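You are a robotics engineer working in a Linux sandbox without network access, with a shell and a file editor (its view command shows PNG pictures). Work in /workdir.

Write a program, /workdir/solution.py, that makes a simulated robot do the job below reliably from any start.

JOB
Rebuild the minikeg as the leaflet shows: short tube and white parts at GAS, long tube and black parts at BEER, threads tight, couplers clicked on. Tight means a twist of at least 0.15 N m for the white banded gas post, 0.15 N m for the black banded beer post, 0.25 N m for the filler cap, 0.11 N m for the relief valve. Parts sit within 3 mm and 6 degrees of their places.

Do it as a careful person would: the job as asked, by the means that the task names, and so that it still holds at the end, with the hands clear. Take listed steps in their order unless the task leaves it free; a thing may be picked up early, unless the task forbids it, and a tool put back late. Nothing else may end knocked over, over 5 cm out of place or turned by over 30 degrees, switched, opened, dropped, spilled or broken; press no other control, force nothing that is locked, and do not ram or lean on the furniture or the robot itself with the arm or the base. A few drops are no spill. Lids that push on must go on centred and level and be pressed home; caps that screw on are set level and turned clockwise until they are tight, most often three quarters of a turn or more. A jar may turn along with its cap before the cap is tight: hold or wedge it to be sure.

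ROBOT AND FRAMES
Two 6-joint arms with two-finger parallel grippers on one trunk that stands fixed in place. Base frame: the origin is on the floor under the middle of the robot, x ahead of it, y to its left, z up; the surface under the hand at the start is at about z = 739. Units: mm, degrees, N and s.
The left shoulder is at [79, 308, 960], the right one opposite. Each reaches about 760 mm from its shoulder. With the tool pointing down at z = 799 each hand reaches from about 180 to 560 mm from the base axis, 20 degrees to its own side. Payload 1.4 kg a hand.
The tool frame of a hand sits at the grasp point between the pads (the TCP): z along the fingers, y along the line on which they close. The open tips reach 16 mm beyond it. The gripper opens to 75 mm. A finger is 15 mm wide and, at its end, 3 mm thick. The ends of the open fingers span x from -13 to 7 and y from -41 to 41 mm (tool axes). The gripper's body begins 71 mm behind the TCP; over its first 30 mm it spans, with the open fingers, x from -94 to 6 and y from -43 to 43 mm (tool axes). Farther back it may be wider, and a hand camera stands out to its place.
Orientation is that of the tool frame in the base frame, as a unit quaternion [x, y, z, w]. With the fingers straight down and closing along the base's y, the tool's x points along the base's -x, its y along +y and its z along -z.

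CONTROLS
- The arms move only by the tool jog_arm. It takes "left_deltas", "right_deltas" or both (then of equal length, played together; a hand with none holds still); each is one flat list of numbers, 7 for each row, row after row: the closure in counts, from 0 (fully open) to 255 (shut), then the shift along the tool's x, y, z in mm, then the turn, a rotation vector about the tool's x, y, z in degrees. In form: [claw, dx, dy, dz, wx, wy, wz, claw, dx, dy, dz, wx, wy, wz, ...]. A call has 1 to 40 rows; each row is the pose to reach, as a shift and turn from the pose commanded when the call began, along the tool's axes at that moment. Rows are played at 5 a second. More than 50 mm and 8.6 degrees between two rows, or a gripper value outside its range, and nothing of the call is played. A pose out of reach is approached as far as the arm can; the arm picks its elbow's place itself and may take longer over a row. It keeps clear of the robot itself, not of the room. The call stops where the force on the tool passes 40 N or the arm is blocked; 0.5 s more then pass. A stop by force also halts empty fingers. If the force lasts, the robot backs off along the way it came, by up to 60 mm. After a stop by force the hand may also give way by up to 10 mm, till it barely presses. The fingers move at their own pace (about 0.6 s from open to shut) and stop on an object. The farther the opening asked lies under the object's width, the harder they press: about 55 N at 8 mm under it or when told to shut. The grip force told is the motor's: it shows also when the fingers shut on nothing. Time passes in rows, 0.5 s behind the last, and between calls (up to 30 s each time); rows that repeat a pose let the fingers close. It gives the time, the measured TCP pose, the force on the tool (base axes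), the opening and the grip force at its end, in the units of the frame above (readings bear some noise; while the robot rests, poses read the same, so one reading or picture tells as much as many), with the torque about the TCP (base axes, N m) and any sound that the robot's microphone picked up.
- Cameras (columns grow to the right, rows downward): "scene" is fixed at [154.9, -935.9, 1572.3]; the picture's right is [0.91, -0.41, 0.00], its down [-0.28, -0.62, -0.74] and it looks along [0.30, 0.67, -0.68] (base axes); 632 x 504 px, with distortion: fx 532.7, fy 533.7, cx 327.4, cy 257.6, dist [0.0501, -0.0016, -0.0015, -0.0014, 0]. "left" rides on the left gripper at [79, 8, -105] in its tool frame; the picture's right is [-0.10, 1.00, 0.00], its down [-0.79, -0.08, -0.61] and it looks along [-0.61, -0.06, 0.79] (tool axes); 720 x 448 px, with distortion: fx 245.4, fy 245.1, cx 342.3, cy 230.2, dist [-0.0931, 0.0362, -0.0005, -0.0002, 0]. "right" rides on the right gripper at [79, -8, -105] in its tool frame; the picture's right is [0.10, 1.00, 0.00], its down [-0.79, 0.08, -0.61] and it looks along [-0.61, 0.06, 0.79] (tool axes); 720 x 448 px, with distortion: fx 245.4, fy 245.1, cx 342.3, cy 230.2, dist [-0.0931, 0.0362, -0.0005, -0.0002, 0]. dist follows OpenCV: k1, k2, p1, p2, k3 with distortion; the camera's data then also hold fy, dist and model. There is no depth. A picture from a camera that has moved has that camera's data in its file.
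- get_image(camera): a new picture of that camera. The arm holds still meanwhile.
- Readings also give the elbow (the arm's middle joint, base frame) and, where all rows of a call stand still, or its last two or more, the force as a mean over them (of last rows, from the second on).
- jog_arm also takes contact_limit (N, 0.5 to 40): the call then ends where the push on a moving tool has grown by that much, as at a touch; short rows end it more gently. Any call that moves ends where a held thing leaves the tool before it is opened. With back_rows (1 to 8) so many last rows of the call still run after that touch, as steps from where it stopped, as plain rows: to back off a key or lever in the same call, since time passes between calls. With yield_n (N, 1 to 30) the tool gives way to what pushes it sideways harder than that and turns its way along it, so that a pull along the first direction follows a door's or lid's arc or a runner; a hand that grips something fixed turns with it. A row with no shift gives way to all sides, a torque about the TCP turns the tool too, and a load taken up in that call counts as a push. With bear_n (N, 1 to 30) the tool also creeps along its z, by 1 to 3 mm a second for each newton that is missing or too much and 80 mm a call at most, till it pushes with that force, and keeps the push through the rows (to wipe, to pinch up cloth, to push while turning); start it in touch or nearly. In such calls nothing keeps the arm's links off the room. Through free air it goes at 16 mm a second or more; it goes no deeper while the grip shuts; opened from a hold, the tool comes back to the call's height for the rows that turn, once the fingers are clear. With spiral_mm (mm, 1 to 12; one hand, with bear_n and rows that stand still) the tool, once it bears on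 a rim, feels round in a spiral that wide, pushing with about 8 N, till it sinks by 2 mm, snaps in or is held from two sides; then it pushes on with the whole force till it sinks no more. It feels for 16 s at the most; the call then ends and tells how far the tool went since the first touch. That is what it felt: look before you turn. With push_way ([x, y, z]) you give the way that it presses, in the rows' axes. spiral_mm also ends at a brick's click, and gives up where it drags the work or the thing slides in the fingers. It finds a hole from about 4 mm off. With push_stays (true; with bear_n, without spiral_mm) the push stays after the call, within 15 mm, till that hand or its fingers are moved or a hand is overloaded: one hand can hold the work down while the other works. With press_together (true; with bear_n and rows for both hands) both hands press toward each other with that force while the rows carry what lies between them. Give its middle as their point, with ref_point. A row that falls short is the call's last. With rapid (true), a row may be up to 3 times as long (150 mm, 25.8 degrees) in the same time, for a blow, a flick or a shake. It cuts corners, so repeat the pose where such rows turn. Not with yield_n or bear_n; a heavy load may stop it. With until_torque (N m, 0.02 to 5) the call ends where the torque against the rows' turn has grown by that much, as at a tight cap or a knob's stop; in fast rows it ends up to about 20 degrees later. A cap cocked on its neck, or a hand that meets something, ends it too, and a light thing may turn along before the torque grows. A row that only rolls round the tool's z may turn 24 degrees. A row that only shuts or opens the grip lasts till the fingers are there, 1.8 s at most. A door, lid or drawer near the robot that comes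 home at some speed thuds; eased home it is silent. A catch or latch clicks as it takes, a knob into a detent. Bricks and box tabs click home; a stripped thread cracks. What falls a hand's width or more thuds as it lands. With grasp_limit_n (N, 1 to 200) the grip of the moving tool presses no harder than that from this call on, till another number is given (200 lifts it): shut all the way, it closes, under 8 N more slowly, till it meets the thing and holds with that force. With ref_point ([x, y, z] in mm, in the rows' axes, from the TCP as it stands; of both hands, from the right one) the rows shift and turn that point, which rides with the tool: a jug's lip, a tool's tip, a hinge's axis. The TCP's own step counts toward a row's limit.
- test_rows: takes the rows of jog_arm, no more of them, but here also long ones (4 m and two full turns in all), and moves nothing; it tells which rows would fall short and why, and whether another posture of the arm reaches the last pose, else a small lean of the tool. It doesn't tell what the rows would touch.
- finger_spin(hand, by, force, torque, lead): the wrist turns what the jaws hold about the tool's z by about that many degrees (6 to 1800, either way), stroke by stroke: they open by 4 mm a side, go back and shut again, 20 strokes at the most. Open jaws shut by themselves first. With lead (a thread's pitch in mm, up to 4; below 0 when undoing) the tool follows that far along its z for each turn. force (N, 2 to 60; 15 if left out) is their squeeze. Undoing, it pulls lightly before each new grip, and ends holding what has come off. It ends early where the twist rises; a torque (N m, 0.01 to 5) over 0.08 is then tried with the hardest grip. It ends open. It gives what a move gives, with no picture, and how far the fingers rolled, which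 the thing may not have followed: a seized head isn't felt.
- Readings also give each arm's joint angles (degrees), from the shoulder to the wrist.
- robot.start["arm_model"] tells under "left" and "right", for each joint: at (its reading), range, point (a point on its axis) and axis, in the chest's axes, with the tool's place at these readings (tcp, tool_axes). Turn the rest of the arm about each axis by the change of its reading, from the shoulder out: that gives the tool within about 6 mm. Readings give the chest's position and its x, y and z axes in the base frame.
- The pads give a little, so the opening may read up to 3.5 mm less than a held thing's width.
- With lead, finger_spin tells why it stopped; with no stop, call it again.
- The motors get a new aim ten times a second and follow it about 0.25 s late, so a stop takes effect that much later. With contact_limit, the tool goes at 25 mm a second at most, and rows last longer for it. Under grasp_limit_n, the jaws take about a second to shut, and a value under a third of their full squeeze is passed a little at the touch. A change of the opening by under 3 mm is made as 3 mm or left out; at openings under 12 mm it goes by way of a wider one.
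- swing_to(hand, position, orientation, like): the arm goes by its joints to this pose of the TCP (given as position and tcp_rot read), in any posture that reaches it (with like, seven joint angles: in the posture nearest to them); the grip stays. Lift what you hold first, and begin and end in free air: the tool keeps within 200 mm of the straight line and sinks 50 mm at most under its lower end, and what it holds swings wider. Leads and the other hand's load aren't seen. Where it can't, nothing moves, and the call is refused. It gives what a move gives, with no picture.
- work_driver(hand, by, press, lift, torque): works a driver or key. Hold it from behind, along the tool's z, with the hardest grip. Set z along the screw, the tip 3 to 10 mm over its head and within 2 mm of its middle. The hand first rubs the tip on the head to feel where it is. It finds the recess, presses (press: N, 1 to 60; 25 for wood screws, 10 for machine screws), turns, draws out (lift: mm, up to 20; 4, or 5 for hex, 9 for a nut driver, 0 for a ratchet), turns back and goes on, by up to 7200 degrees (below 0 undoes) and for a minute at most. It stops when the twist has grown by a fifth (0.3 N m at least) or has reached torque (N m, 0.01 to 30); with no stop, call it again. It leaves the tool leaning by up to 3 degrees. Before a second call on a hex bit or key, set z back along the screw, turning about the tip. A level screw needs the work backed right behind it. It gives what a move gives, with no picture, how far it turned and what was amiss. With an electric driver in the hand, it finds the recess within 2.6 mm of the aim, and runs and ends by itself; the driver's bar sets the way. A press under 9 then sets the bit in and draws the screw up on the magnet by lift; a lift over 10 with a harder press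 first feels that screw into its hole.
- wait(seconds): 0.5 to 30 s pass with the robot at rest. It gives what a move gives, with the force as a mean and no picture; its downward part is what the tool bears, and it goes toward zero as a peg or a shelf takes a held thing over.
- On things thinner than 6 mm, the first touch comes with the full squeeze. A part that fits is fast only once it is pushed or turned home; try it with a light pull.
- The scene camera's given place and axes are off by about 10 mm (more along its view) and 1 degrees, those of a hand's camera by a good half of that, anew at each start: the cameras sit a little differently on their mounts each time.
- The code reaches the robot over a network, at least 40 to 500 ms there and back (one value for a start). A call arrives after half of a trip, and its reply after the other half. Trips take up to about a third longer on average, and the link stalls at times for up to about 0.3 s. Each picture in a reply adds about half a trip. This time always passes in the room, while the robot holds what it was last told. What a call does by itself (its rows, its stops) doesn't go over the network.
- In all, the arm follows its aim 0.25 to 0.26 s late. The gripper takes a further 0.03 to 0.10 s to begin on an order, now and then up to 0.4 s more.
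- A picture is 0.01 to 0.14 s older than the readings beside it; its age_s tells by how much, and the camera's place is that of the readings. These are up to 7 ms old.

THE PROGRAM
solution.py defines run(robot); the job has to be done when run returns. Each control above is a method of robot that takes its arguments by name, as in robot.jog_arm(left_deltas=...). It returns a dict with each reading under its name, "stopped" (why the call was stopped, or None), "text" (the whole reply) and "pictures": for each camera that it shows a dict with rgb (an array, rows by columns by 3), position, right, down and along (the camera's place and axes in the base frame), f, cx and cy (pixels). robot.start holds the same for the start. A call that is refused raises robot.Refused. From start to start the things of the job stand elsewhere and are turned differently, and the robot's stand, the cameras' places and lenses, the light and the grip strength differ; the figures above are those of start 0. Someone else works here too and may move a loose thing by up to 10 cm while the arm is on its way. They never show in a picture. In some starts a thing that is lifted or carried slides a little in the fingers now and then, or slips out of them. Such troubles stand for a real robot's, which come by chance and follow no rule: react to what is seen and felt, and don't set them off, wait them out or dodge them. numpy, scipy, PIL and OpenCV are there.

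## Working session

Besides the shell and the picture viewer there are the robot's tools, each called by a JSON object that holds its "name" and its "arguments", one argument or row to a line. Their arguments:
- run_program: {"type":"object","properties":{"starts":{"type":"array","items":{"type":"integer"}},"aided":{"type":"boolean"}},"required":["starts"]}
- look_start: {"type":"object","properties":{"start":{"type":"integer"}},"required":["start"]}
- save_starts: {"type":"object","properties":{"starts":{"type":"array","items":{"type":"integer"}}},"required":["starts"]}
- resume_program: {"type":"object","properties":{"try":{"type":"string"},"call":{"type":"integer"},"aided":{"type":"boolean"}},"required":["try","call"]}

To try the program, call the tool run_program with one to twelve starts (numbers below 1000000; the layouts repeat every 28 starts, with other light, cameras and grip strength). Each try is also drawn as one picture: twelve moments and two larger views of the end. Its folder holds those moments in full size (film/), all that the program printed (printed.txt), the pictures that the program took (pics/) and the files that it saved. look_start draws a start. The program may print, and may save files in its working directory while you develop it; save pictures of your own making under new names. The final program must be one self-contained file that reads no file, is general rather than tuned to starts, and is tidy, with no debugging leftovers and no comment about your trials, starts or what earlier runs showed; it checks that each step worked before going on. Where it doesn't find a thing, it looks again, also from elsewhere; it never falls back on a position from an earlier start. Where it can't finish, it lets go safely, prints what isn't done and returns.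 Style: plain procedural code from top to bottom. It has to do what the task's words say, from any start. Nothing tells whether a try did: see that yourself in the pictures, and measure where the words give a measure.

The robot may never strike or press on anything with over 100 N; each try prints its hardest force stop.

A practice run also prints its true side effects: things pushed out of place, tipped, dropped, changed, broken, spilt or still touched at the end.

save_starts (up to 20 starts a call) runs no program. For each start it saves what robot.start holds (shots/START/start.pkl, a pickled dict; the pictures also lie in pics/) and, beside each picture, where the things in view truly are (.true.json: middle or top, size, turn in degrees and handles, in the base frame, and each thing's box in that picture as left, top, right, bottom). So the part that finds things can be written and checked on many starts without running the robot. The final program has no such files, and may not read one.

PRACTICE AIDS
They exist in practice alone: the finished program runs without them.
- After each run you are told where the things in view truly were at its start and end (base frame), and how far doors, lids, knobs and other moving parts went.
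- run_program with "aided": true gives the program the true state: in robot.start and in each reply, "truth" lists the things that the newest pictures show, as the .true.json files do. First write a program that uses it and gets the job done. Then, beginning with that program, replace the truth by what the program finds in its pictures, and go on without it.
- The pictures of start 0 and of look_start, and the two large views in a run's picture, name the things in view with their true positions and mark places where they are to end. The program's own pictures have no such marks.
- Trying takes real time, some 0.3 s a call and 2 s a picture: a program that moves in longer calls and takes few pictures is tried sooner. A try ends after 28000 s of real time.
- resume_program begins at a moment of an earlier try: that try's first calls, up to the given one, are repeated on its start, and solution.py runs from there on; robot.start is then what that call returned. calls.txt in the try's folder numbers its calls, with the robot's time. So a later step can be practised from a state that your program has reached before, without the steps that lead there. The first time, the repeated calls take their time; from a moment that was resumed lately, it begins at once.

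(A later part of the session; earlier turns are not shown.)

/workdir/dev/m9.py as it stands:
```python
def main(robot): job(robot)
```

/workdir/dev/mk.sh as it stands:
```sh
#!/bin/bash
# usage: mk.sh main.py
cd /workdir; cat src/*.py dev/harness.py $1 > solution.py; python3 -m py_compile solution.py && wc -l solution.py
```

```bash
cd /workdir && cat src/65_find.py
```

```text
# ---------------------------------------------------------------- telling things from the bench

# How the materials look against the keg's grey lid: lightness, redness and blueness, the spread of each, and their share of the bench's colour.
LOOKS = {STEEL: [(-0.43, 0.15, -0.2, 0.27, 0.06, 0.12, 0.35), (-0.21, 0.06, -0.06, 0.27, 0.05, 0.08, 0.25), (0.13, -0.01, 0.02, 0.3, 0.04, 0.06, 0.1)],
         WHITE: [(0.05, 0.01, -0.01, 0.25, 0.04, 0.06, 0.14), (0.42, -0.03, 0.04, 0.22, 0.03, 0.04, 0.1)],
         BLACK: [(-0.75, -0.01, 0.05, 0.38, 0.04, 0.06, 0.1), (-0.97, 0.06, -0.04, 0.35, 0.07, 0.1, 0.3)],
         RED: [(-0.27, 0.25, -0.05, 0.22, 0.11, 0.1, 0.38), (-0.55, 0.52, -0.1, 0.3, 0.17, 0.14, 0.5)],
         BLUE: [(-0.59, -0.24, 0.46, 0.3, 0.14, 0.14, 0.1), (-0.39, 0.0, 0.19, 0.28, 0.09, 0.15, 0.4)],
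         BRASS: [(-0.3, 0.15, -0.51, 0.3, 0.07, 0.25, 0.34), (-0.7, 0.2, -0.78, 0.3, 0.1, 0.38, 0.47)]}
# The same for the bench against its own smoothed picture.
LIT, SHADED, DARK = (0, 0, 0, 0.06, 0.016, 0.022), (-0.25, 0.02, -0.02, 0.22, 0.025, 0.045), (0, 0, 0, 0.13, 0.03, 0.05)
DARK_BAND, ODDS_STEP, CELL = 0.27, 0.025, 2.0
MAP_XS, MAP_YS = np.arange(110, 860, CELL), np.arange(-760, 620, CELL)
# Half sizes of the things that stay on the bench.
RACK, BLOCK, LEAFLET = np.array([30, 60, 18.0]), np.array([25, 70, 9.0]), np.array([150, 210, 1.0])
LEAFLET_SLOPE, RACK_HOLE, RACK_FLOOR = 60.0, 32.0, 6.0
tints = {}


def shades(rgb):
    """Lightness, redness and blueness."""
    return np.log(np.float32(rgb) + 8) @ np.array([[1 / 3, 1, 0], [1 / 3, -1, -1], [1 / 3, 0, 1]], np.float32)


def learn_tints(hand, views):
    """Notes how this hand's camera renders the keg's lid and the bench."""
    lid = apply(keg["pose"], np.vstack([circle(74, spacing=10), circle(8, -20 * Y)])[:, :3])
    bench = corners(range(250, 600, 20), range(-400, 400, 20), [bench_z()])
    tints[hand] = [np.median(np.vstack([shades(sample(view["rgb"], pixels(view, points[None])))[0, visible(view, points)]
                                        for view in views if view["name"] == hand]), axis=0) for points in (lid, bench)]


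def smoothed(small, weight, width, otherwise):
    sums = cv2.GaussianBlur(np.dstack([small * weight[..., None], weight]), (0, 0), width)
    return (sums[..., :3] + 0.02 * otherwise) / (sums[..., 3:] + 0.02)


def bell(image, row):
    row = np.array(row, np.float32)
    return np.exp(-0.5 * np.minimum((image - row[:3]) ** 2 @ row[3:] ** -2, 60)) / row[3:].prod()


def judge_colours(view):
    """Adds to the view, for each pixel, the chance that it isn't bench and the log odds of each material."""
    grey, wood = tints[view["name"]]
    image = shades(cv2.GaussianBlur(np.float32(view["rgb"]), (0, 0), 0.6))
    small, size, lit, hue = image[2::4, 2::4], image.shape[1::-1], wood, norm((wood - grey)[1:])
    scale = np.maximum(1, np.abs(wood - grey) * np.float32([0, 3, 3.5]))
    for width, loose in ((25, 0.4), (10, 0.2), (5, 0.12), (3, 0.1)):
        lit = smoothed(small, np.exp(-0.5 * norm((small - lit) / scale / np.float32([loose, 0.04, 0.06])) ** 2), width, lit)
    rest, local = (image - cv2.resize(lit, size)) / scale, shades(cv2.medianBlur(view["rgb"], 31))
    dark = (norm((local - 1.2 * wood + 0.2 * grey)[..., 1:]) < 0.45 * hue) & (local[..., 0] < wood[0] - 0.25)
    bench = 0.7 * bell(rest, LIT) + 0.3 * bell(rest, SHADED) + 0.5 * dark * bell((image - local) / scale, DARK)
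    light = cv2.resize(smoothed(small, np.float32(bench[2::4, 2::4] > 200), 3, lit), size)
    own = image - grey - (light - wood) * np.float32([1, 0, 0])
    each = np.dstack([bench] + [1 + sum(bell(own - row[6] * (wood - grey), row[:6]) for row in rows) / len(rows) for rows in LOOKS.values()])
    other = 0.5 * each[..., 1:].mean(2) + 2.5
    view.update(strange=np.float16(other / (bench + other)), odds=np.int8(np.rint(np.log(0.15 + each / (bench + other)[..., None]) / ODDS_STEP)))


def bench_view(view):
    """The view with its colours judged, and with the pixels marked at which the bench could show."""
    if "odds" not in view:
        judge_colours(view)
    view = dict(place_view(view, 3.0), cylinders=keg_cylinders(keg["pose"]), open=np.ones(view["strange"].shape, np.uint8))
    height, width = view["open"].shape
    eye, ways = view["camera"][:3, 3], rays(view, np.mgrid[1.5:width:4, 1.5:height:4].T)
    view["ground"] = np.float32(eye + ways * (bench_z() - eye[2]) / np.minimum(ways[:, 2:], -0.01))
    screen_off(view, view["hulls"], [(T, radius + 5, low, high + 5) for T, radius, low, high in view["cylinders"]])
    return view


def screen_off(view, hulls, cylinders=()):
    """Marks the pixels at which these bodies hide the bench."""
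    free = visible(dict(view, hulls=hulls, cylinders=cylinders), view["ground"]).reshape(view["open"][2::4, 2::4].shape)
    view["open"] &= cv2.resize(free.astype(np.uint8), view["open"].shape[::-1])


def box_hull(T, half, margin):
    return T, np.c_[np.r_[np.eye(3), -np.eye(3)], -np.r_[half, half]], margin


def screen_off_box(views, T, half):
    for view in views:
        view["hulls"] = view["hulls"] + [box_hull(T, half, 0.0)]
        screen_off(view, [box_hull(T, half, 3.0)])


def screen_off_part(views, kind, T):
    for view in views:
        uv = pixels(view, apply(T, SKINS[kind][:, :3]))
        for u, v in uv[in_frame(view, uv)]:
            cv2.circle(view["open"], (round(u), round(v)), round(1000 / norm(view["camera"][:3, 3] - T[:3, 3])), 0, -1)


def layer(views, z, image_of, measure):
    """The mean over the views of what measure makes of their images when they are laid onto a level plane."""
    grid = corners(MAP_XS, MAP_YS, [z]).reshape(len(MAP_XS), -1, 3)
    total, weights = 0, 0.3
    for view in views:
        uv = pixels(view, grid)
        shown = sample(view["open"], uv) * in_frame(view, uv)
        weight = (shown * sight_worth(view, grid, uv))[..., None]
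        total, weights = total + weight * np.dstack(measure(sample(image_of(view), uv), shown)), weights + weight
    return total / weights


def edge_ways(flat, shown):
    """The strength of edges, split by their doubled direction."""
    flat = cv2.GaussianBlur(flat * np.float32([1, 3, 2]), (0, 0), 1)
    gx, gy = np.gradient(flat, axis=(0, 1))
    total = (gx ** 2 + gy ** 2).sum(2) + 0.04 ** 2
    return [(gx ** 2 - gy ** 2).sum(2) / total, 2 * (gx * gy).sum(2) / total]


def search_pattern(maps, points, weights_at, yaws):
    """The likeliest places and turns on the bench for weighted points to lie on the maps."""
    guesses, reach = [], int(norm(points).max() / CELL) + 2
    for yaw in yaws:
        kernel = np.zeros((2 * reach + 1, 2 * reach + 1, maps.shape[2]), np.float32)
        np.add.at(kernel, tuple(np.rint(rz(yaw) @ points.T / CELL)[:2].astype(int) + reach), weights_at(yaw))
        total = sum(cv2.filter2D(maps[..., k], -1, kernel[..., k], borderType=cv2.BORDER_CONSTANT) for k in range(maps.shape[2]))
        i, j = np.unravel_index(total.argmax(), total.shape)
        guesses.append((total[i, j], yaw, MAP_XS[i], MAP_YS[j]))
    return [pose(rz(yaw), (x, y, bench_z())) for _, yaw, x, y in sorted(guesses)[-4:]]


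def fit_box(views, guesses, half):
    """Fits a box that stands on the bench near one of the guesses."""
    def outline(eye):
        return np.vstack([line(a, b, 0, half[1] / 12) for a, b in itertools.combinations(corners(*zip(-half, half)), 2)
                          if (a == b).sum() == 2 and (eye * np.sign(a) > half - 1e-3)[a == b].any()])

    def fit(views, T, spread, reaches):
        return fit_outline(views, outline, T, np.diag(spread) @ np.kron(np.eye(2), T[:3, :3]), reaches)
    fits = []
    for T in guesses:
        best = best_views(views, apply(T, corners(*zip(-half, half))), 5)
        T = fit(best, T, [5, 5, 1, 0, 0, 3], (12, 5))["pose"]
        fits.append((np.mean([fit([view], T, [2, 2, 1, 0.3, 0.3, 0.5], (4, 2))["match"] for view in best] + [0]), T))
    match, T = max(fits, key=lambda entry: entry[0])
    note("box", half, match)
    return T


def best_views(views, points, count):
    shown = np.array([coverage(view, points) / norm(view["camera"][:3, 3] - points) for view in views])
    worth = shown.mean(1) * (shown > 0).mean(1) ** 3
    return [views[k] for k in np.argsort(-worth)[:count] if worth[k] > 0.2 * worth.max()]


def find_room(views):
    """Finds the bench's front edge and its ends, and puts what borders on the bench on the map."""
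    cell, (depth, length) = 5.0, BENCH_SIZE
    xs, ys = np.arange(0, 700, cell), np.arange(-1100, 900, cell)
    total, count, guesses = 0, 0.5, []
    for view in views:
        flat, shown = top_view(view, np.dstack([(0.5 - view["strange"]) * view["open"], view["open"]]), xs, ys, bench_z())
        total, count = total + flat[..., 0] * shown, count + flat[..., 1] * shown
    for yaw in np.arange(-20, 20, 0.5):
        strips = np.rint(corners(xs, ys, [0]) @ rz(yaw) / cell).astype(int).T[:2] + 300
        front, side = [np.convolve(np.bincount(each, (total / count).ravel(), 600), np.repeat([1, -1], 4), "same") for each in strips]
        ends = np.roll(side, int(length / cell)) - side
        guesses.append((front.max() + ends.max(), yaw, cell * (front.argmax() - 300), cell * (ends.argmax() - 300)))
    _, yaw, front, left = max(guesses)
    note("room", yaw, front, left)
    T = room["corner"] = pose(rz(yaw)) @ shift((front, left, bench_z()))
    obstacles.update({"left wall": (T @ shift(Y * (35 + WALL[1])), WALL), "next bench": (T @ shift(-Y * (length + 100 + WALL[1])), WALL),
                      "back wall": (T @ shift(X * (depth + WALL[0])), WALL), "tins": (T @ shift(X * depth), (180, 260, 600))})


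def find_furniture(views):
    """Puts the room, the leaflet, the parts block and the tube rack on the map."""
    if not room:
        fit_platform(views)
    screen_off_box(views, *obstacles["platform"])
    if not room:
        find_room(views)
    points = corners(np.arange(-29, 30, 2), np.arange(-259, 260, 2), [0])
    weights = np.where((points[:, :1] > 0) & (np.abs(points[:, 1:2]) < LEAFLET[1]), 1.0, -1.0)
    feet = search_pattern(layer(views, bench_z() + 3, lambda view: view["strange"], lambda flat, shown: [flat - 0.5]), points, lambda yaw: weights, range(-45, 46, 2))
    T = fit_box(views, [foot @ pose(ry(-LEAFLET_SLOPE), 2 * Z) @ shift(X * LEAFLET[0]) for foot in feet], LEAFLET)
    obstacles["leaflet"] = (T @ shift(-85 * Z), LEAFLET + [3, 5, 87])
    screen_off_box(views, *obstacles["leaflet"])
    for name, half in (("block", BLOCK), ("rack", RACK)):
        ends = corners((-1, 1), (-1, 1), [0])[[0, 1, 3, 2, 0]] * half
        rows = np.vstack([line(a, b, 0, norm(b - a) / 60) for a, b in zip(ends, ends[1:])])
        edges = layer(views, bench_z() + 2 * half[2], lambda view: shades(view["rgb"]), edge_ways)
        feet = search_pattern(edges, rows[:, :3], lambda yaw: -np.c_[cos_sin(2 * (heading(rows[:, 3:].T) + yaw))], range(-90, 90, 4))
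        obstacles[name] = (fit_box(views, [foot @ shift(Z * half[2]) for foot in feet], half), half)
        screen_off_box(views, *obstacles[name])


# ---------------------------------------------------------------- finding the parts

def stances(kind):
    """The tilts at which a part can rest."""
    return [0] * (kind != "valve") + [tilt for each, tilt in LYING_TILT.items() if each == kind]


def likely_places(views, z, inner, outer):
    """The places at this height where a ring or disc of this size stands out from the bench."""
    def spots(flat, shown):
        flat = cv2.morphologyEx(flat * shown, cv2.MORPH_TOPHAT, np.ones((37, 37)))
        return [cv2.dilate(ring_mean(flat, inner / CELL, outer / CELL) - ring_mean(flat, (outer + 3) / CELL, (outer + 25) / CELL), np.ones((5, 5)))]
    total = cv2.GaussianBlur(layer(views, z, lambda view: view["strange"], spots), (0, 0), 1.5)
    peaks = np.argwhere((total == cv2.dilate(total, np.ones((11, 11)))) & (total > 0.3))
    places = [(MAP_XS[i], MAP_YS[j], total[i, j]) for i, j in sorted(peaks, key=lambda peak: -total[tuple(peak)])]
    return [place for place in places if from_edge(place) > 12][:25]


def colour_scores(view, kind, poses, offsets=np.zeros((1, 3))):
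    """How well the view's colours suit the part at each of these poses, shifted by each offset: log odds times square mm."""
    rows, middle, eye = SKINS[kind], middle_of(kind, poses[0]), view["camera"][:3, 3]
    points = np.array([apply(T, rows[:, :3]) for T in poses])
    areas = np.array([np.maximum(rows[:, 3:6] @ T[:3, :3].T @ unit(eye - middle), 0) for T in poses])
    which, index = np.nonzero(areas)
    areas = areas[which, index] * rows[index, 6]
    uv = np.rint(pixels(view, points[which, index])[:, None] + pixels(view, middle + offsets) - pixels(view, middle)).astype(int)
    uv = np.clip(uv, 0, np.array(view["rgb"].shape[1::-1]) - 1)
    odds = view["odds"][uv[..., 1], uv[..., 0], rows[index, 7:].astype(int)] * view["open"][uv[..., 1], uv[..., 0]]
    return ((which == np.arange(len(poses))[:, None]) * areas) @ odds * ODDS_STEP


def match_colours(views, kind, T):
    """The pose about T at which the part suits the views' colours best, and its score."""
    bulk = apply(T, np.average(SKINS[kind][:, :3], 0, SKINS[kind][:, 6]))
    poses = [T] if upright(T) else [turned_about(middle_of(kind, T), yaw, shift((middle_of(kind, T) - bulk) * [1, 1, 0]) @ T) for yaw in range(0, 360, 15)]
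    steps = np.linspace(-1, 1, 7) * (7 if upright(T) else min(length_of(kind) / 3.5, 12))
    offsets = corners(steps, steps, [0])
    slack = np.maximum(norm(offsets[:, None] - offsets) - 3, 0) ** 2 * 0.5 * radius_of(kind)
    total = sum((colour_scores(view, kind, poses, offsets)[:, None] - slack).max(2) for view in views) / (len(views) + 0.5)
    i, j = np.unravel_index(total.argmax(), total.shape)
    return total[i, j], shift(offsets[j]) @ poses[i]


def band_darkness(view, T):
    """How much darker a post's band is than the steel on both sides of it."""
    facing = heading(apply(inverse(T), view["camera"][:3, 3]))
    points = apply(T, [[rz(facing + turn) @ (11, 0, z) for turn in range(-40, 41, 10)] for z in range(8, 38)])
    seen = visible(view, points.reshape(-1, 3)).reshape(points.shape[:2]).all(0)
    if seen.sum() < 5:
        return DARK_BAND
    lightness = np.log(sample(view["rgb"], pixels(view, points[:, seen])).mean((1, 2)) + 8)
    return max(min(lightness[k - 8:k].max(), lightness[k:k + 8].max()) - lightness[k] for k in range(9, 20))


def right_colour(view, kind, T):
    """Above zero if the part looks more like its kind than like its twin of the other colour."""
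    if "post" in kind:
        return (band_darkness(view, T) - DARK_BAND) * (1 if "beer" in kind else -1)
    twin = kind.replace("gas", "beer") if "gas" in kind else kind.replace("beer", "gas")
    return (colour_scores(view, kind, [T]) - colour_scores(view, twin, [T])).item()


def appraise(view, kind, T):
    """Fits the part to one view; adds whether its colour is right, the score of its edges, and the share of bare bench round it."""
    fit = fit_part([view], kind, T, (3.5, 3.5, 0.1, 0.1, 0.1, 5), (8, 3, 2))
    middle = middle_of(kind, fit["pose"])
    halo = circle(np.hypot(length_of(kind) / 2, radius_of(kind)) + 4)[:, :3] @ turn_onto(Z, view["camera"][:3, 3] - middle).T + middle
    score = pose_scores(edge_odds(view, middle, length_of(kind) / 2 + radius_of(kind) + 25), kind, fit["pose"], fit["pose"][None]).item()
    bare = 1 - sample(view["strange"] * view["open"], pixels(view, halo[None])).mean()
    return dict(fit, colour=right_colour(view, kind, fit["pose"]), score=score, bare=bare)


def both_ways(kind, T):
    """The pose, and the same end for end if the part lies and its ends look much alike."""
    alike = not upright(T) and ("post" in kind or "tube" in kind)
    return [T, turned_about(middle_of(kind, T), 180, T)] if alike else [T]


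def has_room(kind, T):
    """Whether a part at T would be clear of all that has been found."""
    axis = apply(T, np.outer(np.linspace(0.3 if upright(T) else 0.1, 0.9, 9), Z * length_of(kind)))
    things = surroundings("left", ("bench", "ring", "unseen"), False)
    if kind == "poppet" and "ring" in parts and np.abs(norm((axis - parts["ring"]["pose"][:3, 3])[:, :2]) - 24.5).min() < 5:
        return False
    return kind == "ring" or min(distance_to(thing, axis).min() for thing in things) > 1


def guesses_for(views, kind, tilt, places):
    """The likeliest poses for a part at this tilt, each with its weight and the views that show it best."""
    height, racked = radius_of(kind) if tilt else length_of(kind), kind == "long tube" and not tilt
    mark = (bench_z() + min((10, 24, 52, 75), key=lambda z: abs(z - height)), 22 * (kind == "ring"), min((6, 12, 27), key=lambda r: abs(r - radius_of(kind))))
    if mark not in places:
        holes = [(x, y, 1.0) for x, y, _ in apply(obstacles["rack"][0], [RACK_HOLE * Y, -RACK_HOLE * Y])]
        places[mark] = holes if racked else likely_places(views, *mark)
    guesses = []
    for x, y, salience in places[mark]:
        best = best_views(views, (x, y, mark[0]) + corners((-1, 1), (-1, 1), [0]) * (mark[2] + 2), 4)
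        if best:
            score, T = match_colours(best, kind, shift(Z * RACK_FLOOR * racked) @ resting(kind, (x, y), 0, tilt))
            usual = 0.4 if tilt and radius_of(kind) < 8 else 1.0
            if has_room(kind, T) and (score > 0 or radius_of(kind) < 11):
                guesses.append((max(score, 100) ** 0.5 * salience ** 2 * usual * len(best) / (len(best) + 1), T, best))
    return [(weight, each, best) for weight, T, best in sorted(guesses, key=lambda guess: -guess[0])[:6] for each in both_ways(kind, T)]


def find_parts(views, names):
    """Puts the parts that the views show on the map, the large ones first; gives the places that deserve another look."""
    places, doubtful = {}, []
    for large in (True, False):
        found = []
        for kind in [kind for kind in PROFILES if kind in map(kind_of, names) and (radius_of(kind) > 8) == large]:
            for weight, T, best in [guess for tilt in stances(kind) for guess in guesses_for(views, kind, tilt, places)]:
                fits = [appraise(view, kind, T) for view in best]
                match, colour, score, bare = [np.mean([fit[key] for fit in fits]) for key in ("match", "colour", "score", "bare")]
                merit = weight * (match - 0.35) * bare ** 2 * (0.6 + 0.5 * np.tanh((score - SEEN) / 8))
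                if "ALL" in globals(): ALL.append(dict(kind=kind, pose=fits[0]["pose"], score=np.mean([f["score"] for f in fits]), mk=weight, n=len(best), match=match, colour=colour, bare=bare, f=10*merit*(colour>=0)))
                if match > 0.42 and bare > 0.55 and colour >= 0 and score > -SEEN:
                    found.append((merit, kind, fits[0]["pose"]))
        for merit, kind, T in sorted(found, key=lambda entry: -entry[0]):
            for name in [name for name in names if kind_of(name) == kind and name not in parts and has_room(kind, T)][:1]:
                put_down_on_map(name, kind, T)
                screen_off_part(views, kind, T)
                doubtful += [middle_of(kind, T)] * int(merit < (1.5 if large else 0.7))
    if any(name not in parts for name in names):
        things = surroundings("left", ("bench", "unseen"), False)
        for _, *spot in sorted((-salience, x, y, mark[0]) for mark in places for x, y, salience in places[mark]):
            if min(distance_to(thing, np.array([spot]))[0] for thing in things) > 8 and all(norm(spot - other) > 50 for other in doubtful):
                doubtful.append(np.array(spot))
    return doubtful[:6]


def look_closely(spot):
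    hand = "left" if spot[1] > 0 else "right"
    park(OTHER[hand])
    choices = viewpoints(hand, spot, (170, 280), 12, aside=35)
    points = spot + corners((-25, 0, 25), (-25, 0, 25), [0])
    return views_from(hand, sorted(choices, key=lambda q: -coverage(imagined(hand, q), points).sum())[:2])


def survey(names, views):
    """Looks over the bench till these parts are on the map, or three rounds haven't shown them."""
    obstacles["unseen"] = (shift((500, 0, bench_z() + 45)), (900, 1500, 100))
    for attempt in range(3):
        for name in list(parts):
            take_off_map(name)
        for hand in HANDS if attempt != 1 else ():
            park(OTHER[hand])
            views = views + sweep(hand, views if attempt == 0 else [])
        judged = [bench_view(view) for view in views]
        find_furniture(judged)
        spots = find_parts(judged, names)
        note("survey", len(views), [name for name in names if name not in parts], np.round(spots))
        if attempt == 2 or len(parts) == len(names) and (attempt or not spots):
            break
        views = views + [view for spot in spots for view in look_closely(spot)]
    del obstacles["unseen"]
```

```bash
cd /workdir && cat src/70_pick.py
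```

```text
# ---------------------------------------------------------------- picking up

# Where a part is held: height on the part, how far the fingertips reach below that, the width there, the squeeze in N.
GRIPS = {"short tube": (51, 7, 14, 35), "long tube": (129, 7, 14, 40), "poppet": (19, 4.5, 11, 25), "gas post": (14, 9, 25.5, 55),
         "beer post": (14, 9, 25.5, 55), "ring": (6.5, 3.5, 6, 12), "cap": (15, 8, 53.6, 55), "valve": (20, 8, 20.4, 45),
         "gas coupler": (25, 9, 26, 55), "beer coupler": (25, 9, 26, 55)}
RISE, SLACK = 45.0, 14.0
parts = {}


def put_down_on_map(name, kind, T):
    parts[name] = dict(kind=kind, pose=T)
    obstacles[name] = bounds(kind, T)


def take_off_map(name):
    parts.pop(name, None)
    obstacles.pop(name, None)


def upright(T):
    return bool(abs(T[2, 2]) > 0.7)


def plain(T):
    """The same place for a round part, with its y axis level."""
    return pose(rz(heading(T[:3, 2])) @ ry(angle(T[:3, 2], Z)), T[:3, 3])


def grips_on(kind, T, slant, skew=0, roll=0, edge=0, along=0, narrower=0):
    """Ways to hold a part that rests at T, with the tool at this slant to its axis; a lying part at no slant is taken by its ends.

    With a skew the closing jaws turn a lying part by that much. Roll is added to the turns round the part's axis, edge moves
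    the part toward the pads' front edges, along moves the pads along the part, and narrower is taken off the jaws' opening.
    """
    height, depth, width, _ = GRIPS[kind]
    attitudes = [aimed(0, slant)]
    if "tube" in kind and not upright(T):
        height, width = length_of(kind) - (17 if slant < 0 else 24), 7.6
    if abs(slant) < 30 and not upright(T):
        height, width, attitudes, along = length_of(kind) / 2, length_of(kind), [rx(90), rx(-90)], 0
    spot, opening = apply(T, Z * (height + along)), min(75, width + SLACK + abs(skew) / 3 - abs(narrower))
    floor = keg["pose"][2, 3] if spot[2] > keg["pose"][2, 3] and norm((spot - keg["pose"][:3, 3])[:2]) < KEG_RADIUS + 15 else bench_z()
    cost = abs(slant) / 25 * upright(T) + 5 * (len(attitudes) - 1) + (skew / 15) ** 2 + (abs(edge) + abs(along) + abs(narrower)) / 4
    for turn, attitude, wall in itertools.product(range(0, 360, 15), attitudes, (-24, 24) if kind == "ring" else [0]):
        part = turned_about(spot, skew, plain(T)) @ pose(rz(turn + roll))
        R = part[:3, :3] @ attitude
        reach = min(depth, spot[2] - floor - 1.5 - abs(R[2, 1]) * (opening / 2 + 3))
        if R[2, 2] < -0.4 and abs(R[2, 1]) < (0.3 if reach > 3.5 else 0.1):
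            down = -unit(R[2] * [1, 0, 1])
            aside = 7.5 * np.clip(down[0] / 0.7, -1, 1)
            pad = np.array([aside + edge - 3.3, 0, 16.3]) - (max(reach, 3.5) - (7.5 - abs(aside)) * abs(down[0])) * down
            pad[2] -= max(abs(slant) - 35, 0) / 5 if "tube" in kind and upright(T) else 0
            place = pose(R, spot + wall * part[:3, 1] - R @ pad)
            yield dict(tool=place, grip=inverse(place) @ part, pad=pad, width=width, opening=opening, cost=cost)


def backed(T, distance=RISE):
    """Where the tool comes from: along its fingers near the bench, from above elsewhere."""
    return T @ shift(-Z * distance) if T[2, 3] < bench_z() + 90 else shift(Z * distance) @ T


def descent(kind, T):
    """How far a tool at T, which holds the part at the mouth of its place, can lead it down."""
    way = HEIGHTS[kind]["mouth"] - HEIGHTS[kind]["led"]
    return min(way, hand_points(T, 0)[:, 2].min() - keg["pose"][2, 3] - STUB_HEIGHT - 5) if "tube" in kind else way


def blind_at(hand, T):
    """Whether the platform hides the fingertips' goal from the hand's camera on the way to T."""
    platform, planes, margin = box_hull(*obstacles["platform"], 8.0)
    eyes = [(inverse(platform) @ backed(T, distance) @ mount(hand))[:3, 3] for distance in (25, RISE)]
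    return behind_hull(np.array(eyes), apply(inverse(platform) @ T, Z * 16), planes, margin).any()


def handiest(hand, poses, name, opening, bound=np.inf, goal=None, margin=6.0):
    """Of these tool poses the one that suits best for work and for the way there: its awkwardness and its index."""
    heights, reachable, best = HEIGHTS[kind_of(name)], [], (bound, None)
    fitting = goal is not None and goal[2, 3] > keg["pose"][2, 3]
    for index, T in enumerate(poses):
        if joints_for(hand, T, margin) is None:
            continue
        lifts = (min(0, 5 - descent(kind_of(name), T)), heights["top"] - heights["mouth"] + 30) if fitting else ()
        postures = [joints_for(hand, place, margin) for place in [T, backed(T, RISE / 2), backed(T)] + [shift(Z * lift) @ T for lift in lifts]]
        over_bench = hand_points(T, opening)[HAND_POINTS[:, 2] < -30, 2].min() - bench_z()
        if over_bench > 6 and all(q is not None for q in postures):
            slack = np.minimum(np.min(postures, 0) - JOINT_MIN, JOINT_MAX - np.max(postures, 0))
            reachable.append((15 / over_bench + (8 / slack).sum() + 4 * abs(T[2, 1]), index, postures))
    things = surroundings(hand, ("bench", name), False) if reachable else []
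    for strain, index, postures in sorted(reachable):
        if strain + 0.3 < best[0]:
            space = min(clearance(hand, q, things, opening) for q in postures)
            cost = strain + (12 / space if space > 2 else 12 - 3 * space) + 6 * (goal is None and blind_at(hand, poses[index]))
            if space > -10 and cost < best[0]:
                best = (cost, index)
    return best


def holds_at(goal, grip, step=15):
    """Tool poses that hold a part at the goal."""
    poses = [plain(goal) @ pose(rz(turn)) @ inverse(grip) for turn in range(0, 360, step)]
    return [T for T in poses if T[2, 2] < 0.2 and abs(T[2, 1]) < 0.2]


def ways_to_take(name, T, styles):
    """For each hand and style of grip, the handiest way to take the part from T; the best come first."""
    ways = []
    for style in styles:
        holds = list(grips_on(parts[name]["kind"], T, *style))
        for hand in HANDS if holds else ():
            cost, index = handiest(hand, [hold["tool"] for hold in holds], name, holds[0]["opening"])
            if index is not None:
                ways.append(dict(holds[index], cost=cost + holds[index]["cost"], hand=hand, style=style))
    return sorted(ways, key=lambda way: way["cost"])


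def best_move(name, ways, goal):
    """Of these ways to take a part the best for bringing it to the goal; the cost is infinite if none will do."""
    best = dict(cost=np.inf)
    for way in ways:
        cost = way["cost"] + angle(way["grip"][:3, 2], -Z) / 25 * upright(goal)
        if cost + 1.5 < best["cost"]:
            putting, index = handiest(way["hand"], holds_at(goal, way["grip"]), name, way["opening"], best["cost"] - cost, goal)
            if index is not None:
                best = dict(way, cost=cost + putting, goal=goal)
    return best


def plan_move(name, start, goal):
    """The best hand and grip to take a part from start to its place on the keg."""
    if upright(start):
        styles = itertools.product((0, 15, -15, 30, -30, 40, -42, 50, -50, 58, 65), [0])
    else:
        styles = itertools.product((-42, -48, -55, -62), (0, 12, -12))
    return best_move(name, ways_to_take(name, start, styles), goal)


def any_ways_to_take(name):
    """Ways to take a part however it may then sit in the hand, bred from random ones."""
    T, ways = parts[name]["pose"], []
    limits = np.array([70, 0, 8, 3, 0, 6] if upright(T) else [140, 40, 8, 5, 6, 8])
    for generation in range(12):
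        styles = RANDOM.uniform(-1, 1, (120, 6)) * limits * [1, *[min(1, (generation + 1) / 3)] * 5]
        for k, way in enumerate(ways[:8] * 10):
            styles[k] = np.clip(way["style"] + RANDOM.normal(0, [5, 4, 3, 1.5, 2, 2]), -limits, limits)
        ways = sorted(ways + ways_to_take(name, T, styles), key=lambda way: way["cost"])[:12]
        if ways and ways[0]["cost"] < 6 + generation:
            break
    return [way for way in ways if way["cost"] < 28]


def resting(kind, place, yaw, tilt):
    """The pose of a part that rests on the bench with its middle over the place."""
    T = pose(rz(yaw) @ ry(tilt), (place[0], place[1], 0)) @ shift(-Z * length_of(kind) / 2)
    c, s = cos_sin(tilt)
    T[2, 3] = bench_z() - (PROFILES[kind][:, 0] * c - PROFILES[kind][:, 1] * s).min()
    return T


def free_spots(name):
    """Places on the bench where there is room to put the part."""
    spots = corners(range(240, 560, 10), range(-420, 420, 10), [bench_z() + 10])
    spots = spots[from_edge(spots) > 130]
    space = np.min([distance_to(thing, spots) for thing in surroundings("left", ("bench", name), False)], axis=0)
    return spots[space > min(85, np.percentile(space, 90))]


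def plan_detour(name, goal):
    """A move to a free place on the bench from which the part can be taken to the goal; its cost is that of the move from there."""
    kind, ways, spots = parts[name]["kind"], any_ways_to_take(name), free_spots(name)
    least, best = np.inf, dict(cost=np.inf)
    for attempt in range(240 if ways else 0):
        spot = spots[RANDOM.integers(len(spots))]
        yaw = heading(ARM_BASE[HANDS[attempt % 2]] - spot) + RANDOM.uniform(-90, 90)
        first = best_move(name, ways, resting(kind, spot, yaw, LYING_TILT.get(kind, 0)))
        if first["cost"] + 11 < least:
            second = min(plan_move(name, first["goal"], goal)["cost"], 40 + abs(spot[1]) / 40)
            if first["cost"] + 2 * second < least:
                least, best = first["cost"] + 2 * second, dict(first, cost=second)
        if least - ways[0]["cost"] < 14 + attempt / 4:
            break
    return best


def fit_part(views, kind, T, spread, reaches, axes=np.eye(3)):
    """Fits a part's pose; spread gives its freedom along the axes in mm and round them in degrees."""
    centre = shift(Z * length_of(kind) / 2)
    outline = part_outline(kind)

    def centred(eye):
        return outline(apply(centre, eye)) - np.r_[centre[:3, 3], np.zeros(4)]
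    moves = np.diag(spread) @ np.kron(np.eye(2), axes.T @ T[:3, :3]) * [1, 1, 1, 1, 1, 0]
    fit = fit_outline(views, centred, T @ centre, moves, reaches)
    return dict(fit, pose=fit["pose"] @ inverse(centre))


def move_to(hand, T):
    q = joints_for(hand, T, 3)
    if q is None:
        raise Trouble("out of reach for the %s arm" % hand)
    travel(hand, q)


def sight_part(hand, name, miss):
    """Corrects the part's place on the map, which may be off by about this many mm, by a look from close by."""
    kind, T, view = parts[name]["kind"], parts[name]["pose"], look(hand)
    view["hulls"] += [box_hull(*obstacles[thing], 0.0) for thing in ("platform", "block", "rack")]
    spread = [miss, miss, 1, 1, 1, 0] if upright(T) else [miss, miss, 1, 0, 4 if "post" in kind else 1, 50 * miss / length_of(kind)]
    pivot = pose(rz(heading(T[:3, 2])), middle_of(kind, T))
    found, score = likeliest(search_part([view], kind, T, spread, pivot) for _ in range(3))
    note("pick fit", name, score, to_step(inverse(pivot) @ found @ inverse(T) @ pivot))
    if score < SEEN and visible(view, apply(T, SKINS[kind][:, :3])).mean() < 0.3:
        return
    if score < SEEN:
        take_off_map(name)
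        raise Trouble("the %s isn't where it was" % name)
    middle = middle_of(kind, found)
    sight, lift = unit(middle - view["camera"][:3, 3]), middle[2] - pivot[2, 3]
    put_down_on_map(name, kind, shift(-sight * lift * sight[2] / (sight[2] ** 2 + 0.15)) @ found)


def still_held(hand):
    return -4.5 < gap(hand) - arms[hand]["held"]["width"] < 3.5


def check_held(hand):
    if not still_held(hand):
        raise Trouble("the %s slipped out" % arms[hand]["held"]["name"])


def moved_along(plan, start, T):
    """The planned hold for a part that turns out to rest at T rather than at start."""
    spot = apply(plan["tool"], plan["pad"])
    step = apply(T @ inverse(start), spot) - spot
    yaw = 0 if upright(T) else wrap(heading(T[:3, 2]) - heading(start[:3, 2]))
    if norm(step) > 14 or abs(yaw) > 20:
        raise Trouble("the part doesn't lie as it seemed to")
    step[2] = max(step[2], -(spot[2] - bench_z()) / 25)
    turn = shift(step) @ turned_about(spot, yaw, np.eye(4))
    return dict(plan, tool=turn @ plan["tool"], grip=inverse(turn @ plan["tool"]) @ T @ inverse(start) @ plan["tool"] @ plan["grip"])


def pick_up(name, plan):
    hand, kind, start = plan["hand"], parts[name]["kind"], parts[name]["pose"]
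    park(OTHER[hand])
    space = clearance(hand, joints_for(hand, backed(plan["tool"]), 0), surroundings(hand), 75)
    set_jaws(hand, np.clip(75 + 2 * (space - 8), plan["opening"], 75))
    move_to(hand, backed(plan["tool"]))
    sight_part(hand, name, 4.5)
    set_jaws(hand, plan["opening"])
    glide(hand, backed(moved_along(plan, start, parts[name]["pose"])["tool"], 25))
    sight_part(hand, name, 2.0)
    held = dict(moved_along(plan, start, parts[name]["pose"]), name=name, kind=kind)
    glide(hand, held["tool"], 25)
    miss = settle(hand, held["pad"], apply(held["tool"], held["pad"]), 1.0, 6, 0.7)
    note("pick miss", miss)
    if miss > 3.5:
        glide(hand, backed(held["tool"]))
        raise Trouble("the fingers don't get to the %s" % name)
    set_jaws(hand, 0, grasp_limit_n=GRIPS[kind][3])
    slip = inverse(tool(hand)) @ held["tool"]
    note("at grasp", to_step(slip), "width", gap(hand))
    arms[hand]["held"] = dict(held, grip=shift(-Y * apply(slip, held["pad"])) @ slip @ held["grip"])
    take_off_map(name)
    if not still_held(hand):
        let_go(hand)
        raise Trouble("the fingers missed the %s" % name)
    glide(hand, backed(held["tool"]), 50)
    check_held(hand)


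def let_go(hand):
    set_jaws(hand, arms[hand]["held"]["width"] + SLACK)
    arms[hand]["held"] = None
    glide(hand, backed(tool(hand)))


def hold_for(hand, goal):
    held = arms[hand]["held"]
    poses = holds_at(goal, held["grip"], 5)
    index = handiest(hand, poses, held["name"], held["width"] + SLACK, 24, goal, 3.2)[1]
    if index is None:
        raise Trouble("the %s can't be brought to its place in this grip" % held["name"])
    return poses[index]


def set_down(hand, goal):
    held = arms[hand]["held"]
    T = hold_for(hand, goal)
    move_to(hand, backed(T))
    check_held(hand)
    glide(hand, shift(Z * 5) @ T)
    glide(hand, shift(-Z * 1.5) @ T, 15)
    put_down_on_map(held["name"], held["kind"], goal)
    let_go(hand)


def put_away(hand):
    """Lays or stands the held part on a free place of the bench, away from where it is now."""
    held = arms[hand]["held"]
    spots = sorted(RANDOM.permutation(free_spots(held["name"]))[:60], key=lambda spot: norm((spot - tool(hand)[:3, 3])[:2]) < 150)
    for tilt, spot in itertools.product((LYING_TILT.get(held["kind"], 0), 0, 45), spots):
        goal = resting(held["kind"], spot, RANDOM.uniform(0, 360), tilt)
        if handiest(hand, holds_at(goal, held["grip"]), held["name"], held["width"] + SLACK, 8)[1] is not None:
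            return set_down(hand, goal)
    raise Trouble("no place to put the %s" % held["name"])


def move_aside(name):
    for way in any_ways_to_take(name)[:1]:
        pick_up(name, way)
        put_away(way["hand"])


def neighbours(name, reach):
    """The loose parts within this reach of the part, the nearest first."""
    spot = obstacles[name][0][None, :3, 3]
    distances = sorted((distance_to(obstacles[other], spot)[0], other) for other in parts if other != name)
    return [other for distance, other in distances if distance < reach]


def fetch(name, goal):
    """Takes the part in a grip that suits the goal, laying it or what is in the way elsewhere first if need be; gives the hand."""
    for _ in range(6):
        plan = plan_move(name, parts[name]["pose"], goal)
        detour = plan_detour(name, goal) if plan["cost"] > 12 else plan
        note("PLAN", name, *[(way.get("hand"), np.round(way.get("style", 0)), round(way["cost"], 1)) for way in (plan, detour)])
        if detour["cost"] < plan["cost"] - 3:
            pick_up(name, detour)
            set_down(detour["hand"], detour["goal"])
        elif plan["cost"] < np.inf:
            pick_up(name, plan)
            return plan["hand"]
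        else:
            for other in neighbours(name, 150)[:1]:
                move_aside(other)
    take_off_map(name)
    raise Trouble("no way to take the %s" % name)
```

```bash
cd /workdir && cat src/80_place.py; dev/mk.sh dev/m9.py
```

```text
# ---------------------------------------------------------------- lining up over the keg

def on_keg(place, height):
    return keg["pose"] @ shift(place + Z * height)


def held_pose(hand):
    return tool(hand) @ arms[hand]["held"]["grip"]


def cylinders_of(kind, T):
    rows = PROFILES[kind]
    return [(T, max(a[1], b[1]), a[0], b[0]) for a, b in zip(rows, rows[1:]) if b[0] > a[0]]


def anchored(view, screens=()):
    """The view with its hand put where the keg in the picture says it is, if the keg shows well there."""
    fit = fit_keg(view, keg["pose"], [1.5, 1.5, 1.5, 0.3, 0.3, 0.5], (6, 2, 1.5), screens)
    if fit["match"] < 0.6:
        fit = max(fit, fit_keg(view, keg["pose"], [3, 3, 3, 0.5, 0.5, 1], (16, 6, 2, 1.5), screens), key=lambda fit: fit["match"])
    note("  anchor", view["name"], fit["match"], fit["points"], to_step(inverse(keg["pose"]) @ fit["pose"]))
    good, step = fit["match"] > 0.5 and fit["points"] > 50, to_step(inverse(keg["pose"]) @ fit["pose"])
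    keg["doubted"] |= bool(fit["points"] > 110 and (fit["match"] < 0.42 or norm(step[:2]) > 5 or abs(step[5]) > 2))
    camera = keg["pose"] @ inverse(fit["pose"]) @ view["camera"] if good else view["camera"]
    return dict(view, anchored=good, camera=camera, tool=camera @ inverse(mount(view["name"])))


def look_with_both(screens):
    views = [anchored(look(hand), screens) for hand in HANDS]
    hulls = [hand_hulls(view["tool"], gap(view["name"]), 0.5) for view in views]
    return [dict(view, hulls=own[:-2] + other) for view, own, other in zip(views, hulls, hulls[::-1])]


def sharpness(view, rows, way):
    """How well the visible ones of these outline rows tell a shift along the way."""
    seen = visible(view, rows[:, :3])
    rows = rows[seen]
    uv = pixels(view, rows[:, :3])
    along, moved = unit(pixels(view, rows[:, :3] + rows[:, 3:6]) - uv), pixels(view, rows[:, :3] + way) - uv
    return 0.01 + np.tanh(np.abs(along[:, 0] * moved[:, 1] - along[:, 1] * moved[:, 0]) / 2).sum() * seen.mean()


def watch(hand, kind, T, depth, postures=()):
    """Takes the hand to where its camera best tells the place of a part over the keg along the direction depth.

    It stays clear of the postures that the other arm is going to take.
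    """
    target = apply(T, Z * 8) if T[2, 3] > keg["pose"][2, 3] - 5 else apply(T, Z * length_of(kind))
    outline, marks = part_outline(kind), apply(T, SKINS[kind][np.isin(SKINS[kind][:, 7], list(HUES)), :3])

    def blur(q):
        view = imagined(hand, q)
        eye = view["camera"][:3, 3]
        rows = outline(apply(inverse(T), eye))
        rows = rows[rows[:, 2] < 50 + target[2] - T[2, 3]]
        coloured = visible(view, marks).mean() if len(marks) else 0
        lid = moved_rows(keg["pose"], keg_outline(apply(inverse(keg["pose"]), eye))[::3])
        flat = max(0.0, 0.35 - unit(eye - target)[2])
        return (1 + 6 * flat) * (1 / sharpness(view, moved_rows(T, rows), depth) / (1 + 2 * coloured) + 0.5 / sharpness(view, lid, depth))
    things = [shape for q in postures if q is not None for shape in arm_shapes(OTHER[hand], q)]
    travel_to_any(hand, sorted(viewpoints(hand, target, (90, 260), 120, (-10, 65), 16, 45, things), key=blur))


def measure_held(hand):
    """Finds with both cameras how the part sits in the hand, where it may have slid or swung; tells whether it was made out."""
    check_held(hand)
    held, T = arms[hand]["held"], tool(hand)
    kind = held["kind"]
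    views = look_with_both(cylinders_of(kind, held_pose(hand)))
    seen_tool = views[HANDS.index(hand)]["tool"]
    guess, pivot = seen_tool @ held.get("seen grip", held["grip"]), seen_tool @ shift(held["pad"])
    found, score = likeliest(search_part(views, kind, guess, [2, 0.5, 2, 0.8, 3, 0.8], pivot) for _ in range(3))
    if score < 4 * SEEN:
        swung = likeliest(search_part(views, kind, guess, [4, 1, 4, 1.5, 12, 1.5], pivot) for _ in range(3))
        found, score = swung if swung[1] > max(score, SEEN) + 2 * SEEN else (found, score)
    note("held fit", score, to_step(inverse(pivot) @ found @ inverse(guess) @ pivot))
    seen = score > SEEN and any(view["anchored"] for view in views)
    if seen:
        held.update({"grip": inverse(T) @ found, "seen grip": inverse(seen_tool) @ found})
    versus(kind, found)
    return seen


def holding_at(hand, goal):
    """The tool pose nearest to the present one that has the held part at the goal."""
    part = held_pose(hand)
    return pose(turn_onto(part[:3, 2], goal[:3, 2]) @ part[:3, :3], goal[:3, 3]) @ inverse(arms[hand]["held"]["grip"])


def line_up(hand, place):
    """Brings the held part's lower end to just over the mouth that it has to enter; tells whether the cameras confirm that."""
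    held = arms[hand]["held"]
    top, mouth, led = [HEIGHTS[held["kind"]][key] for key in ("top", "mouth", "led")]
    T = hold_for(hand, on_keg(place, mouth))
    park(OTHER[hand])
    move_to(hand, shift(Z * (top - mouth + 30)) @ T)
    check_held(hand)
    glide(hand, shift(Z * (top - mouth + 14)) @ T)
    depth = unit(((tool(hand) @ mount(hand))[:3, 3] - held_pose(hand)[:3, 3]) * [1, 1, 0.4])
    set_jaws(OTHER[hand], 75)
    watch(OTHER[hand], held["kind"], held_pose(hand), depth, [joints_for(hand, shift(Z * (led - mouth + up)) @ T, 0) for up in (0, RISE)])
    if not measure_held(hand):
        return False
    if top > mouth:
        glide(hand, holding_at(hand, on_keg(place, top + 4)), 30)
    goal = on_keg(place, mouth + 3)
    glide(hand, holding_at(hand, goal), 30)
    settle(hand, held["grip"][:3, 3], goal[:3, 3], 0.8)
    if not measure_held(hand):
        return False
    return settle(hand, held["grip"][:3, 3], goal[:3, 3], 0.4) < 2


def lower(hand, place, height, speed=15.0, square=False):
    """Leads the held part down to this height, setting it upright on the way if asked to."""
    goal = on_keg(place, height)
    glide(hand, holding_at(hand, goal) if square else shift(goal[:3, 3] - held_pose(hand)[:3, 3]) @ tool(hand), speed, free=False)
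    where(hand, place, "lower %d" % height)


def feel_round(hand, place, height):
    """Leads the held part round in a spiral while it bears lightly on the rim."""
    T = holding_at(hand, on_keg(place, height))
    path = [joints_for(hand, shift(rz(1440 * share) @ X * 3 * np.sin(np.pi * share ** 3) ** 0.5) @ T, 0) for share in np.linspace(0, 0.999, 48)]
    follow(hand, [q for q in path if q is not None] or [arms[hand]["q"]], free=False)
    where(hand, place, "felt")


def entered(hand, place):
    seen, end = measure_held(hand), apply(inverse(on_keg(place, 0)), held_pose(hand)[:3, 3])
    return seen and end[2] < HEIGHTS[arms[hand]["held"]["kind"]]["safe"] and norm(end[:2]) < 3.5


def insert(hand, place):
    """Sets the held part into its place and lets go once the cameras show it to have entered."""
    kind = arms[hand]["held"]["kind"]
    heights = HEIGHTS[kind]
    entry = max(heights["led"], heights["mouth"] - 9.5)
    for _ in range(4):
        if line_up(hand, place):
            led = heights["mouth"] - descent(kind, holding_at(hand, on_keg(place, heights["mouth"])))
            lower(hand, place, entry)
            inside = entered(hand, place)
            if not inside:
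                feel_round(hand, place, entry)
                inside = entered(hand, place)
            if inside:
                if (held_pose(hand) - on_keg(place, max(led, heights["rest"])))[2, 3] > 2:
                    lower(hand, place, led, 30, square="tube" in kind)
                check_held(hand)
                return let_go(hand)
        glide(hand, shift(Z * (on_keg(place, heights["top"] + 20) - held_pose(hand))[2, 3]) @ tool(hand), 30)
    keg["doubted"] = True
    raise Trouble("the %s doesn't go into its place" % kind)


def inspect(kind, place, heights, looks=4):
    """The pose of a part that sits on the keg at about one of these heights, or None if no look shows it there."""
    for attempt in range(looks):
        if attempt:
            relocate_keg()
            park(HANDS[attempt % 2])
            watch(OTHER[HANDS[attempt % 2]], kind, on_keg(place, heights[0]), Z)
        views = [view for view in look_with_both(cylinders_of(kind, on_keg(place, heights[0]))) if view["anchored"]]
        fits = [search_part(views, kind, on_keg(place, height), [0.6, 0.6, 1.5, 2, 2, 0]) for height in heights if views]
        note("inspect", kind, *["%.0f/%.1f" % (f[1], f[0][2, 3] - keg["pose"][2, 3]) for f in fits])
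        found, score = likeliest(fits)
        if score > 4 * SEEN:
            versus(kind, found)
            return found
    return None


def lid_only(view):
    """The view with all beyond the lid painted in the lid's colour."""
    rim = pixels(view, apply(keg["pose"], circle(KEG_RADIUS)[:, :3]))
    inside = cv2.fillPoly(np.zeros(view["rgb"].shape[:2]), [np.int32(rim)], 1) > 0
    return dict(view, rgb=np.where(inside[..., None], view["rgb"], np.uint8(np.median(view["rgb"][inside], axis=0))))


def search_lid(views, kind):
    """The likeliest pose for a part that has fallen onto the lid, and its score."""
    centre, steps = keg["pose"][:3, 3], np.arange(-KEG_RADIUS, KEG_RADIUS, 2.0)
    moves = np.array([shift(offset) for offset in corners(steps, steps, [0]) if norm(offset) < KEG_RADIUS - 3])
    judged, guesses = [dict(edge_odds(view, centre, KEG_RADIUS + 25), cylinders=[], hulls=[]) for view in views], []
    for tilt in stances(kind):
        for yaw in range(0, 360, 10 if tilt else 360):
            T = shift(Z * LID_HEIGHT) @ resting(kind, centre, yaw, tilt)
            scores = sum(pose_scores(view, kind, T, moves @ T) for view in judged)
            free = (k for k in np.argsort(-scores)[:200] if has_room(kind, moves[k] @ T))
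            guesses += [(moves[k] @ T, scores[k]) for k in itertools.islice(free, 1)]
    fits = [search_part(views, kind, T, [2, 2, 2, 0, 12, 6], pose(rz(heading(T[:3, 2])), middle_of(kind, T)))
            for T, _ in sorted(guesses, key=lambda guess: -guess[1])[:10]]
    return likeliest(fit for fit in fits if has_room(kind, fit[0]))


def find_on_lid(name):
    """Puts the part on the map if it lies on the keg."""
    views = []
    for hand in HANDS:
        park(OTHER[hand])
        views += [lid_only(anchored(view)) for view in views_from(hand, viewpoints(hand, keg["pose"][:3, 3], (170, 230), 3, (-25, 20)))]
    T, score = search_lid(views, kind_of(name))
    note("LID", name, len(views), score)
    if score > 2 * SEEN * len(views):
        put_down_on_map(name, kind_of(name), T)
        versus(kind_of(name), T)


# ---------------------------------------------------------------- making fast

# Each thread has three turns; for this many degrees it is turned briskly, and slowly from there on.
FREE_TURN = 1040


def widest_stroke(kind, T):
    """The hand and the tool poses for the longest clockwise stroke on a part that stands at T."""
    best = (0, None, None)
    for hand, slant in itertools.product(HANDS, (10, 20, 30, 40)):
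        things = surroundings(hand, other_arm=False)
        poses = [hold["tool"] for hold in grips_on(kind, T, slant)][::-1]
        joints = [joints_for(hand, place, 7) for place in poses]
        free = [q is not None and joints_for(hand, shift(Z * RISE) @ place) is not None and clearance(hand, q, things, GRIPS[kind][2] + 14) > 3
                for q, place in zip(joints, poses)]
        for usable, run in itertools.groupby(zip(free * 2, poses * 2), key=lambda entry: entry[0]):
            stroke = [place for _, place in run]
            if usable and len(stroke) - slant / 5 + 6 > best[0]:
                best = (len(stroke) - slant / 5 + 6, hand, stroke)
    if best[1] is None:
        raise Trouble("no room to turn the %s" % kind)
    return best[1:]


def reach_for(hand, T, width):
    park(OTHER[hand])
    set_jaws(hand, width + SLACK)
    move_to(hand, shift(Z * RISE) @ T)
    glide(hand, T)


def screw_down(kind, T, twist):
    """Turns the part stroke by stroke till it resists with well over this twist; tells whether it came to that."""
    hand, stroke = widest_stroke(kind, T)
    height, _, width, _ = GRIPS[kind]
    spot, span = apply(T, Z * height), 15 * (len(stroke) - 1)

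    def path(first, last, step):
        return [joints_for(hand, turned_about(spot, -first - (last - first) * share, stroke[0]), 0) for share in eased(abs(last - first) / step)]
    note("stroke", hand, len(stroke), angle(stroke[0][:3, 2], -Z))
    reach_for(hand, stroke[0], width)
    turned, resisted, tight = 0.0, False, False
    for _ in range(30):
        settle(hand, apply(inverse(stroke[0]), spot), spot, 1.0, 2)
        set_jaws(hand, 0, grasp_limit_n=200)
        if abs(gap(hand) - width) > 4:
            raise Trouble("the fingers miss the %s" % kind)
        done = 0
        while (resisted or turned > FREE_TURN + 30) and done < 30 and not tight:
            reply = follow(hand, path(done, done + 5, 12), free=False)
            done, tight = done + 5, reply[hand + "_torque"][2] > 1.3 * twist + 0.09
            note("  test", done, reply[hand + "_torque"], reply[hand + "_force"], arms[hand]["aim"][5] - arms[hand]["q"][5], sounds(reply))
        if not tight:
            free = np.clip(FREE_TURN - turned, done, span)
            rows = path(done, free, 8) * bool(free > done) + path(free, span, 3) * bool(free < span)
            reply = follow(hand, rows, free=False, until_torque=twist + 0.05)
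            resisted = bool(reply["stopped"])
        done = (heading(stroke[0][:3, 1]) - heading(tool(hand)[:3, 1]) + 20) % 360 - 20
        turned += done
        note("turned", turned, gap(hand), reply[hand + "_force"], reply[hand + "_torque"], resisted, sounds(reply))
        set_jaws(hand, width + SLACK)
        peek(hand, kind)
        if tight:
            break
        follow(hand, path(done, 0, 20), rapid=True)
    glide(hand, shift(Z * RISE) @ tool(hand))
    return tight


def press_home(kind, T, by_spout):
    """Grips the coupler by its body or its spout and presses ever harder till it snaps on; tells whether it did."""
    hand, stroke = widest_stroke(kind, T)
    place = shift(Z * 24 * by_spout) @ stroke[len(stroke) // 2]
    reach_for(hand, place, GRIPS[kind][2])
    settle(hand, np.zeros(3), place[:3, 3], 0.8, 4)
    set_jaws(hand, 0, grasp_limit_n=200)
    start, aim = tool(hand), forward(hand, arms[hand]["aim"])
    aims, snapped = [arms[hand]["aim"]], False
    for depth in range(8, 140, 8):
        aims.append(solve(hand, shift(-Z * depth) @ aim))
        reply = send(hand, aims[-1:] * 2)
        snapped = "snap" in str(reply.get("heard"))
        note("  press", depth, tool(hand)[:3, 3] - start[:3, 3], reply[hand + "_force"], sounds(reply))
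        if snapped or reply["stopped"] or reply[hand + "_force"][2] > 33 or norm((tool(hand) - start)[:3, 3]) > 12:
            break
    if not reply["stopped"]:
        send(hand, aims[::-1] + aims[:1])
    set_jaws(hand, GRIPS[kind][2] + SLACK)
    glide(hand, shift(Z * RISE) @ tool(hand))
    return snapped
2410 solution.py
```

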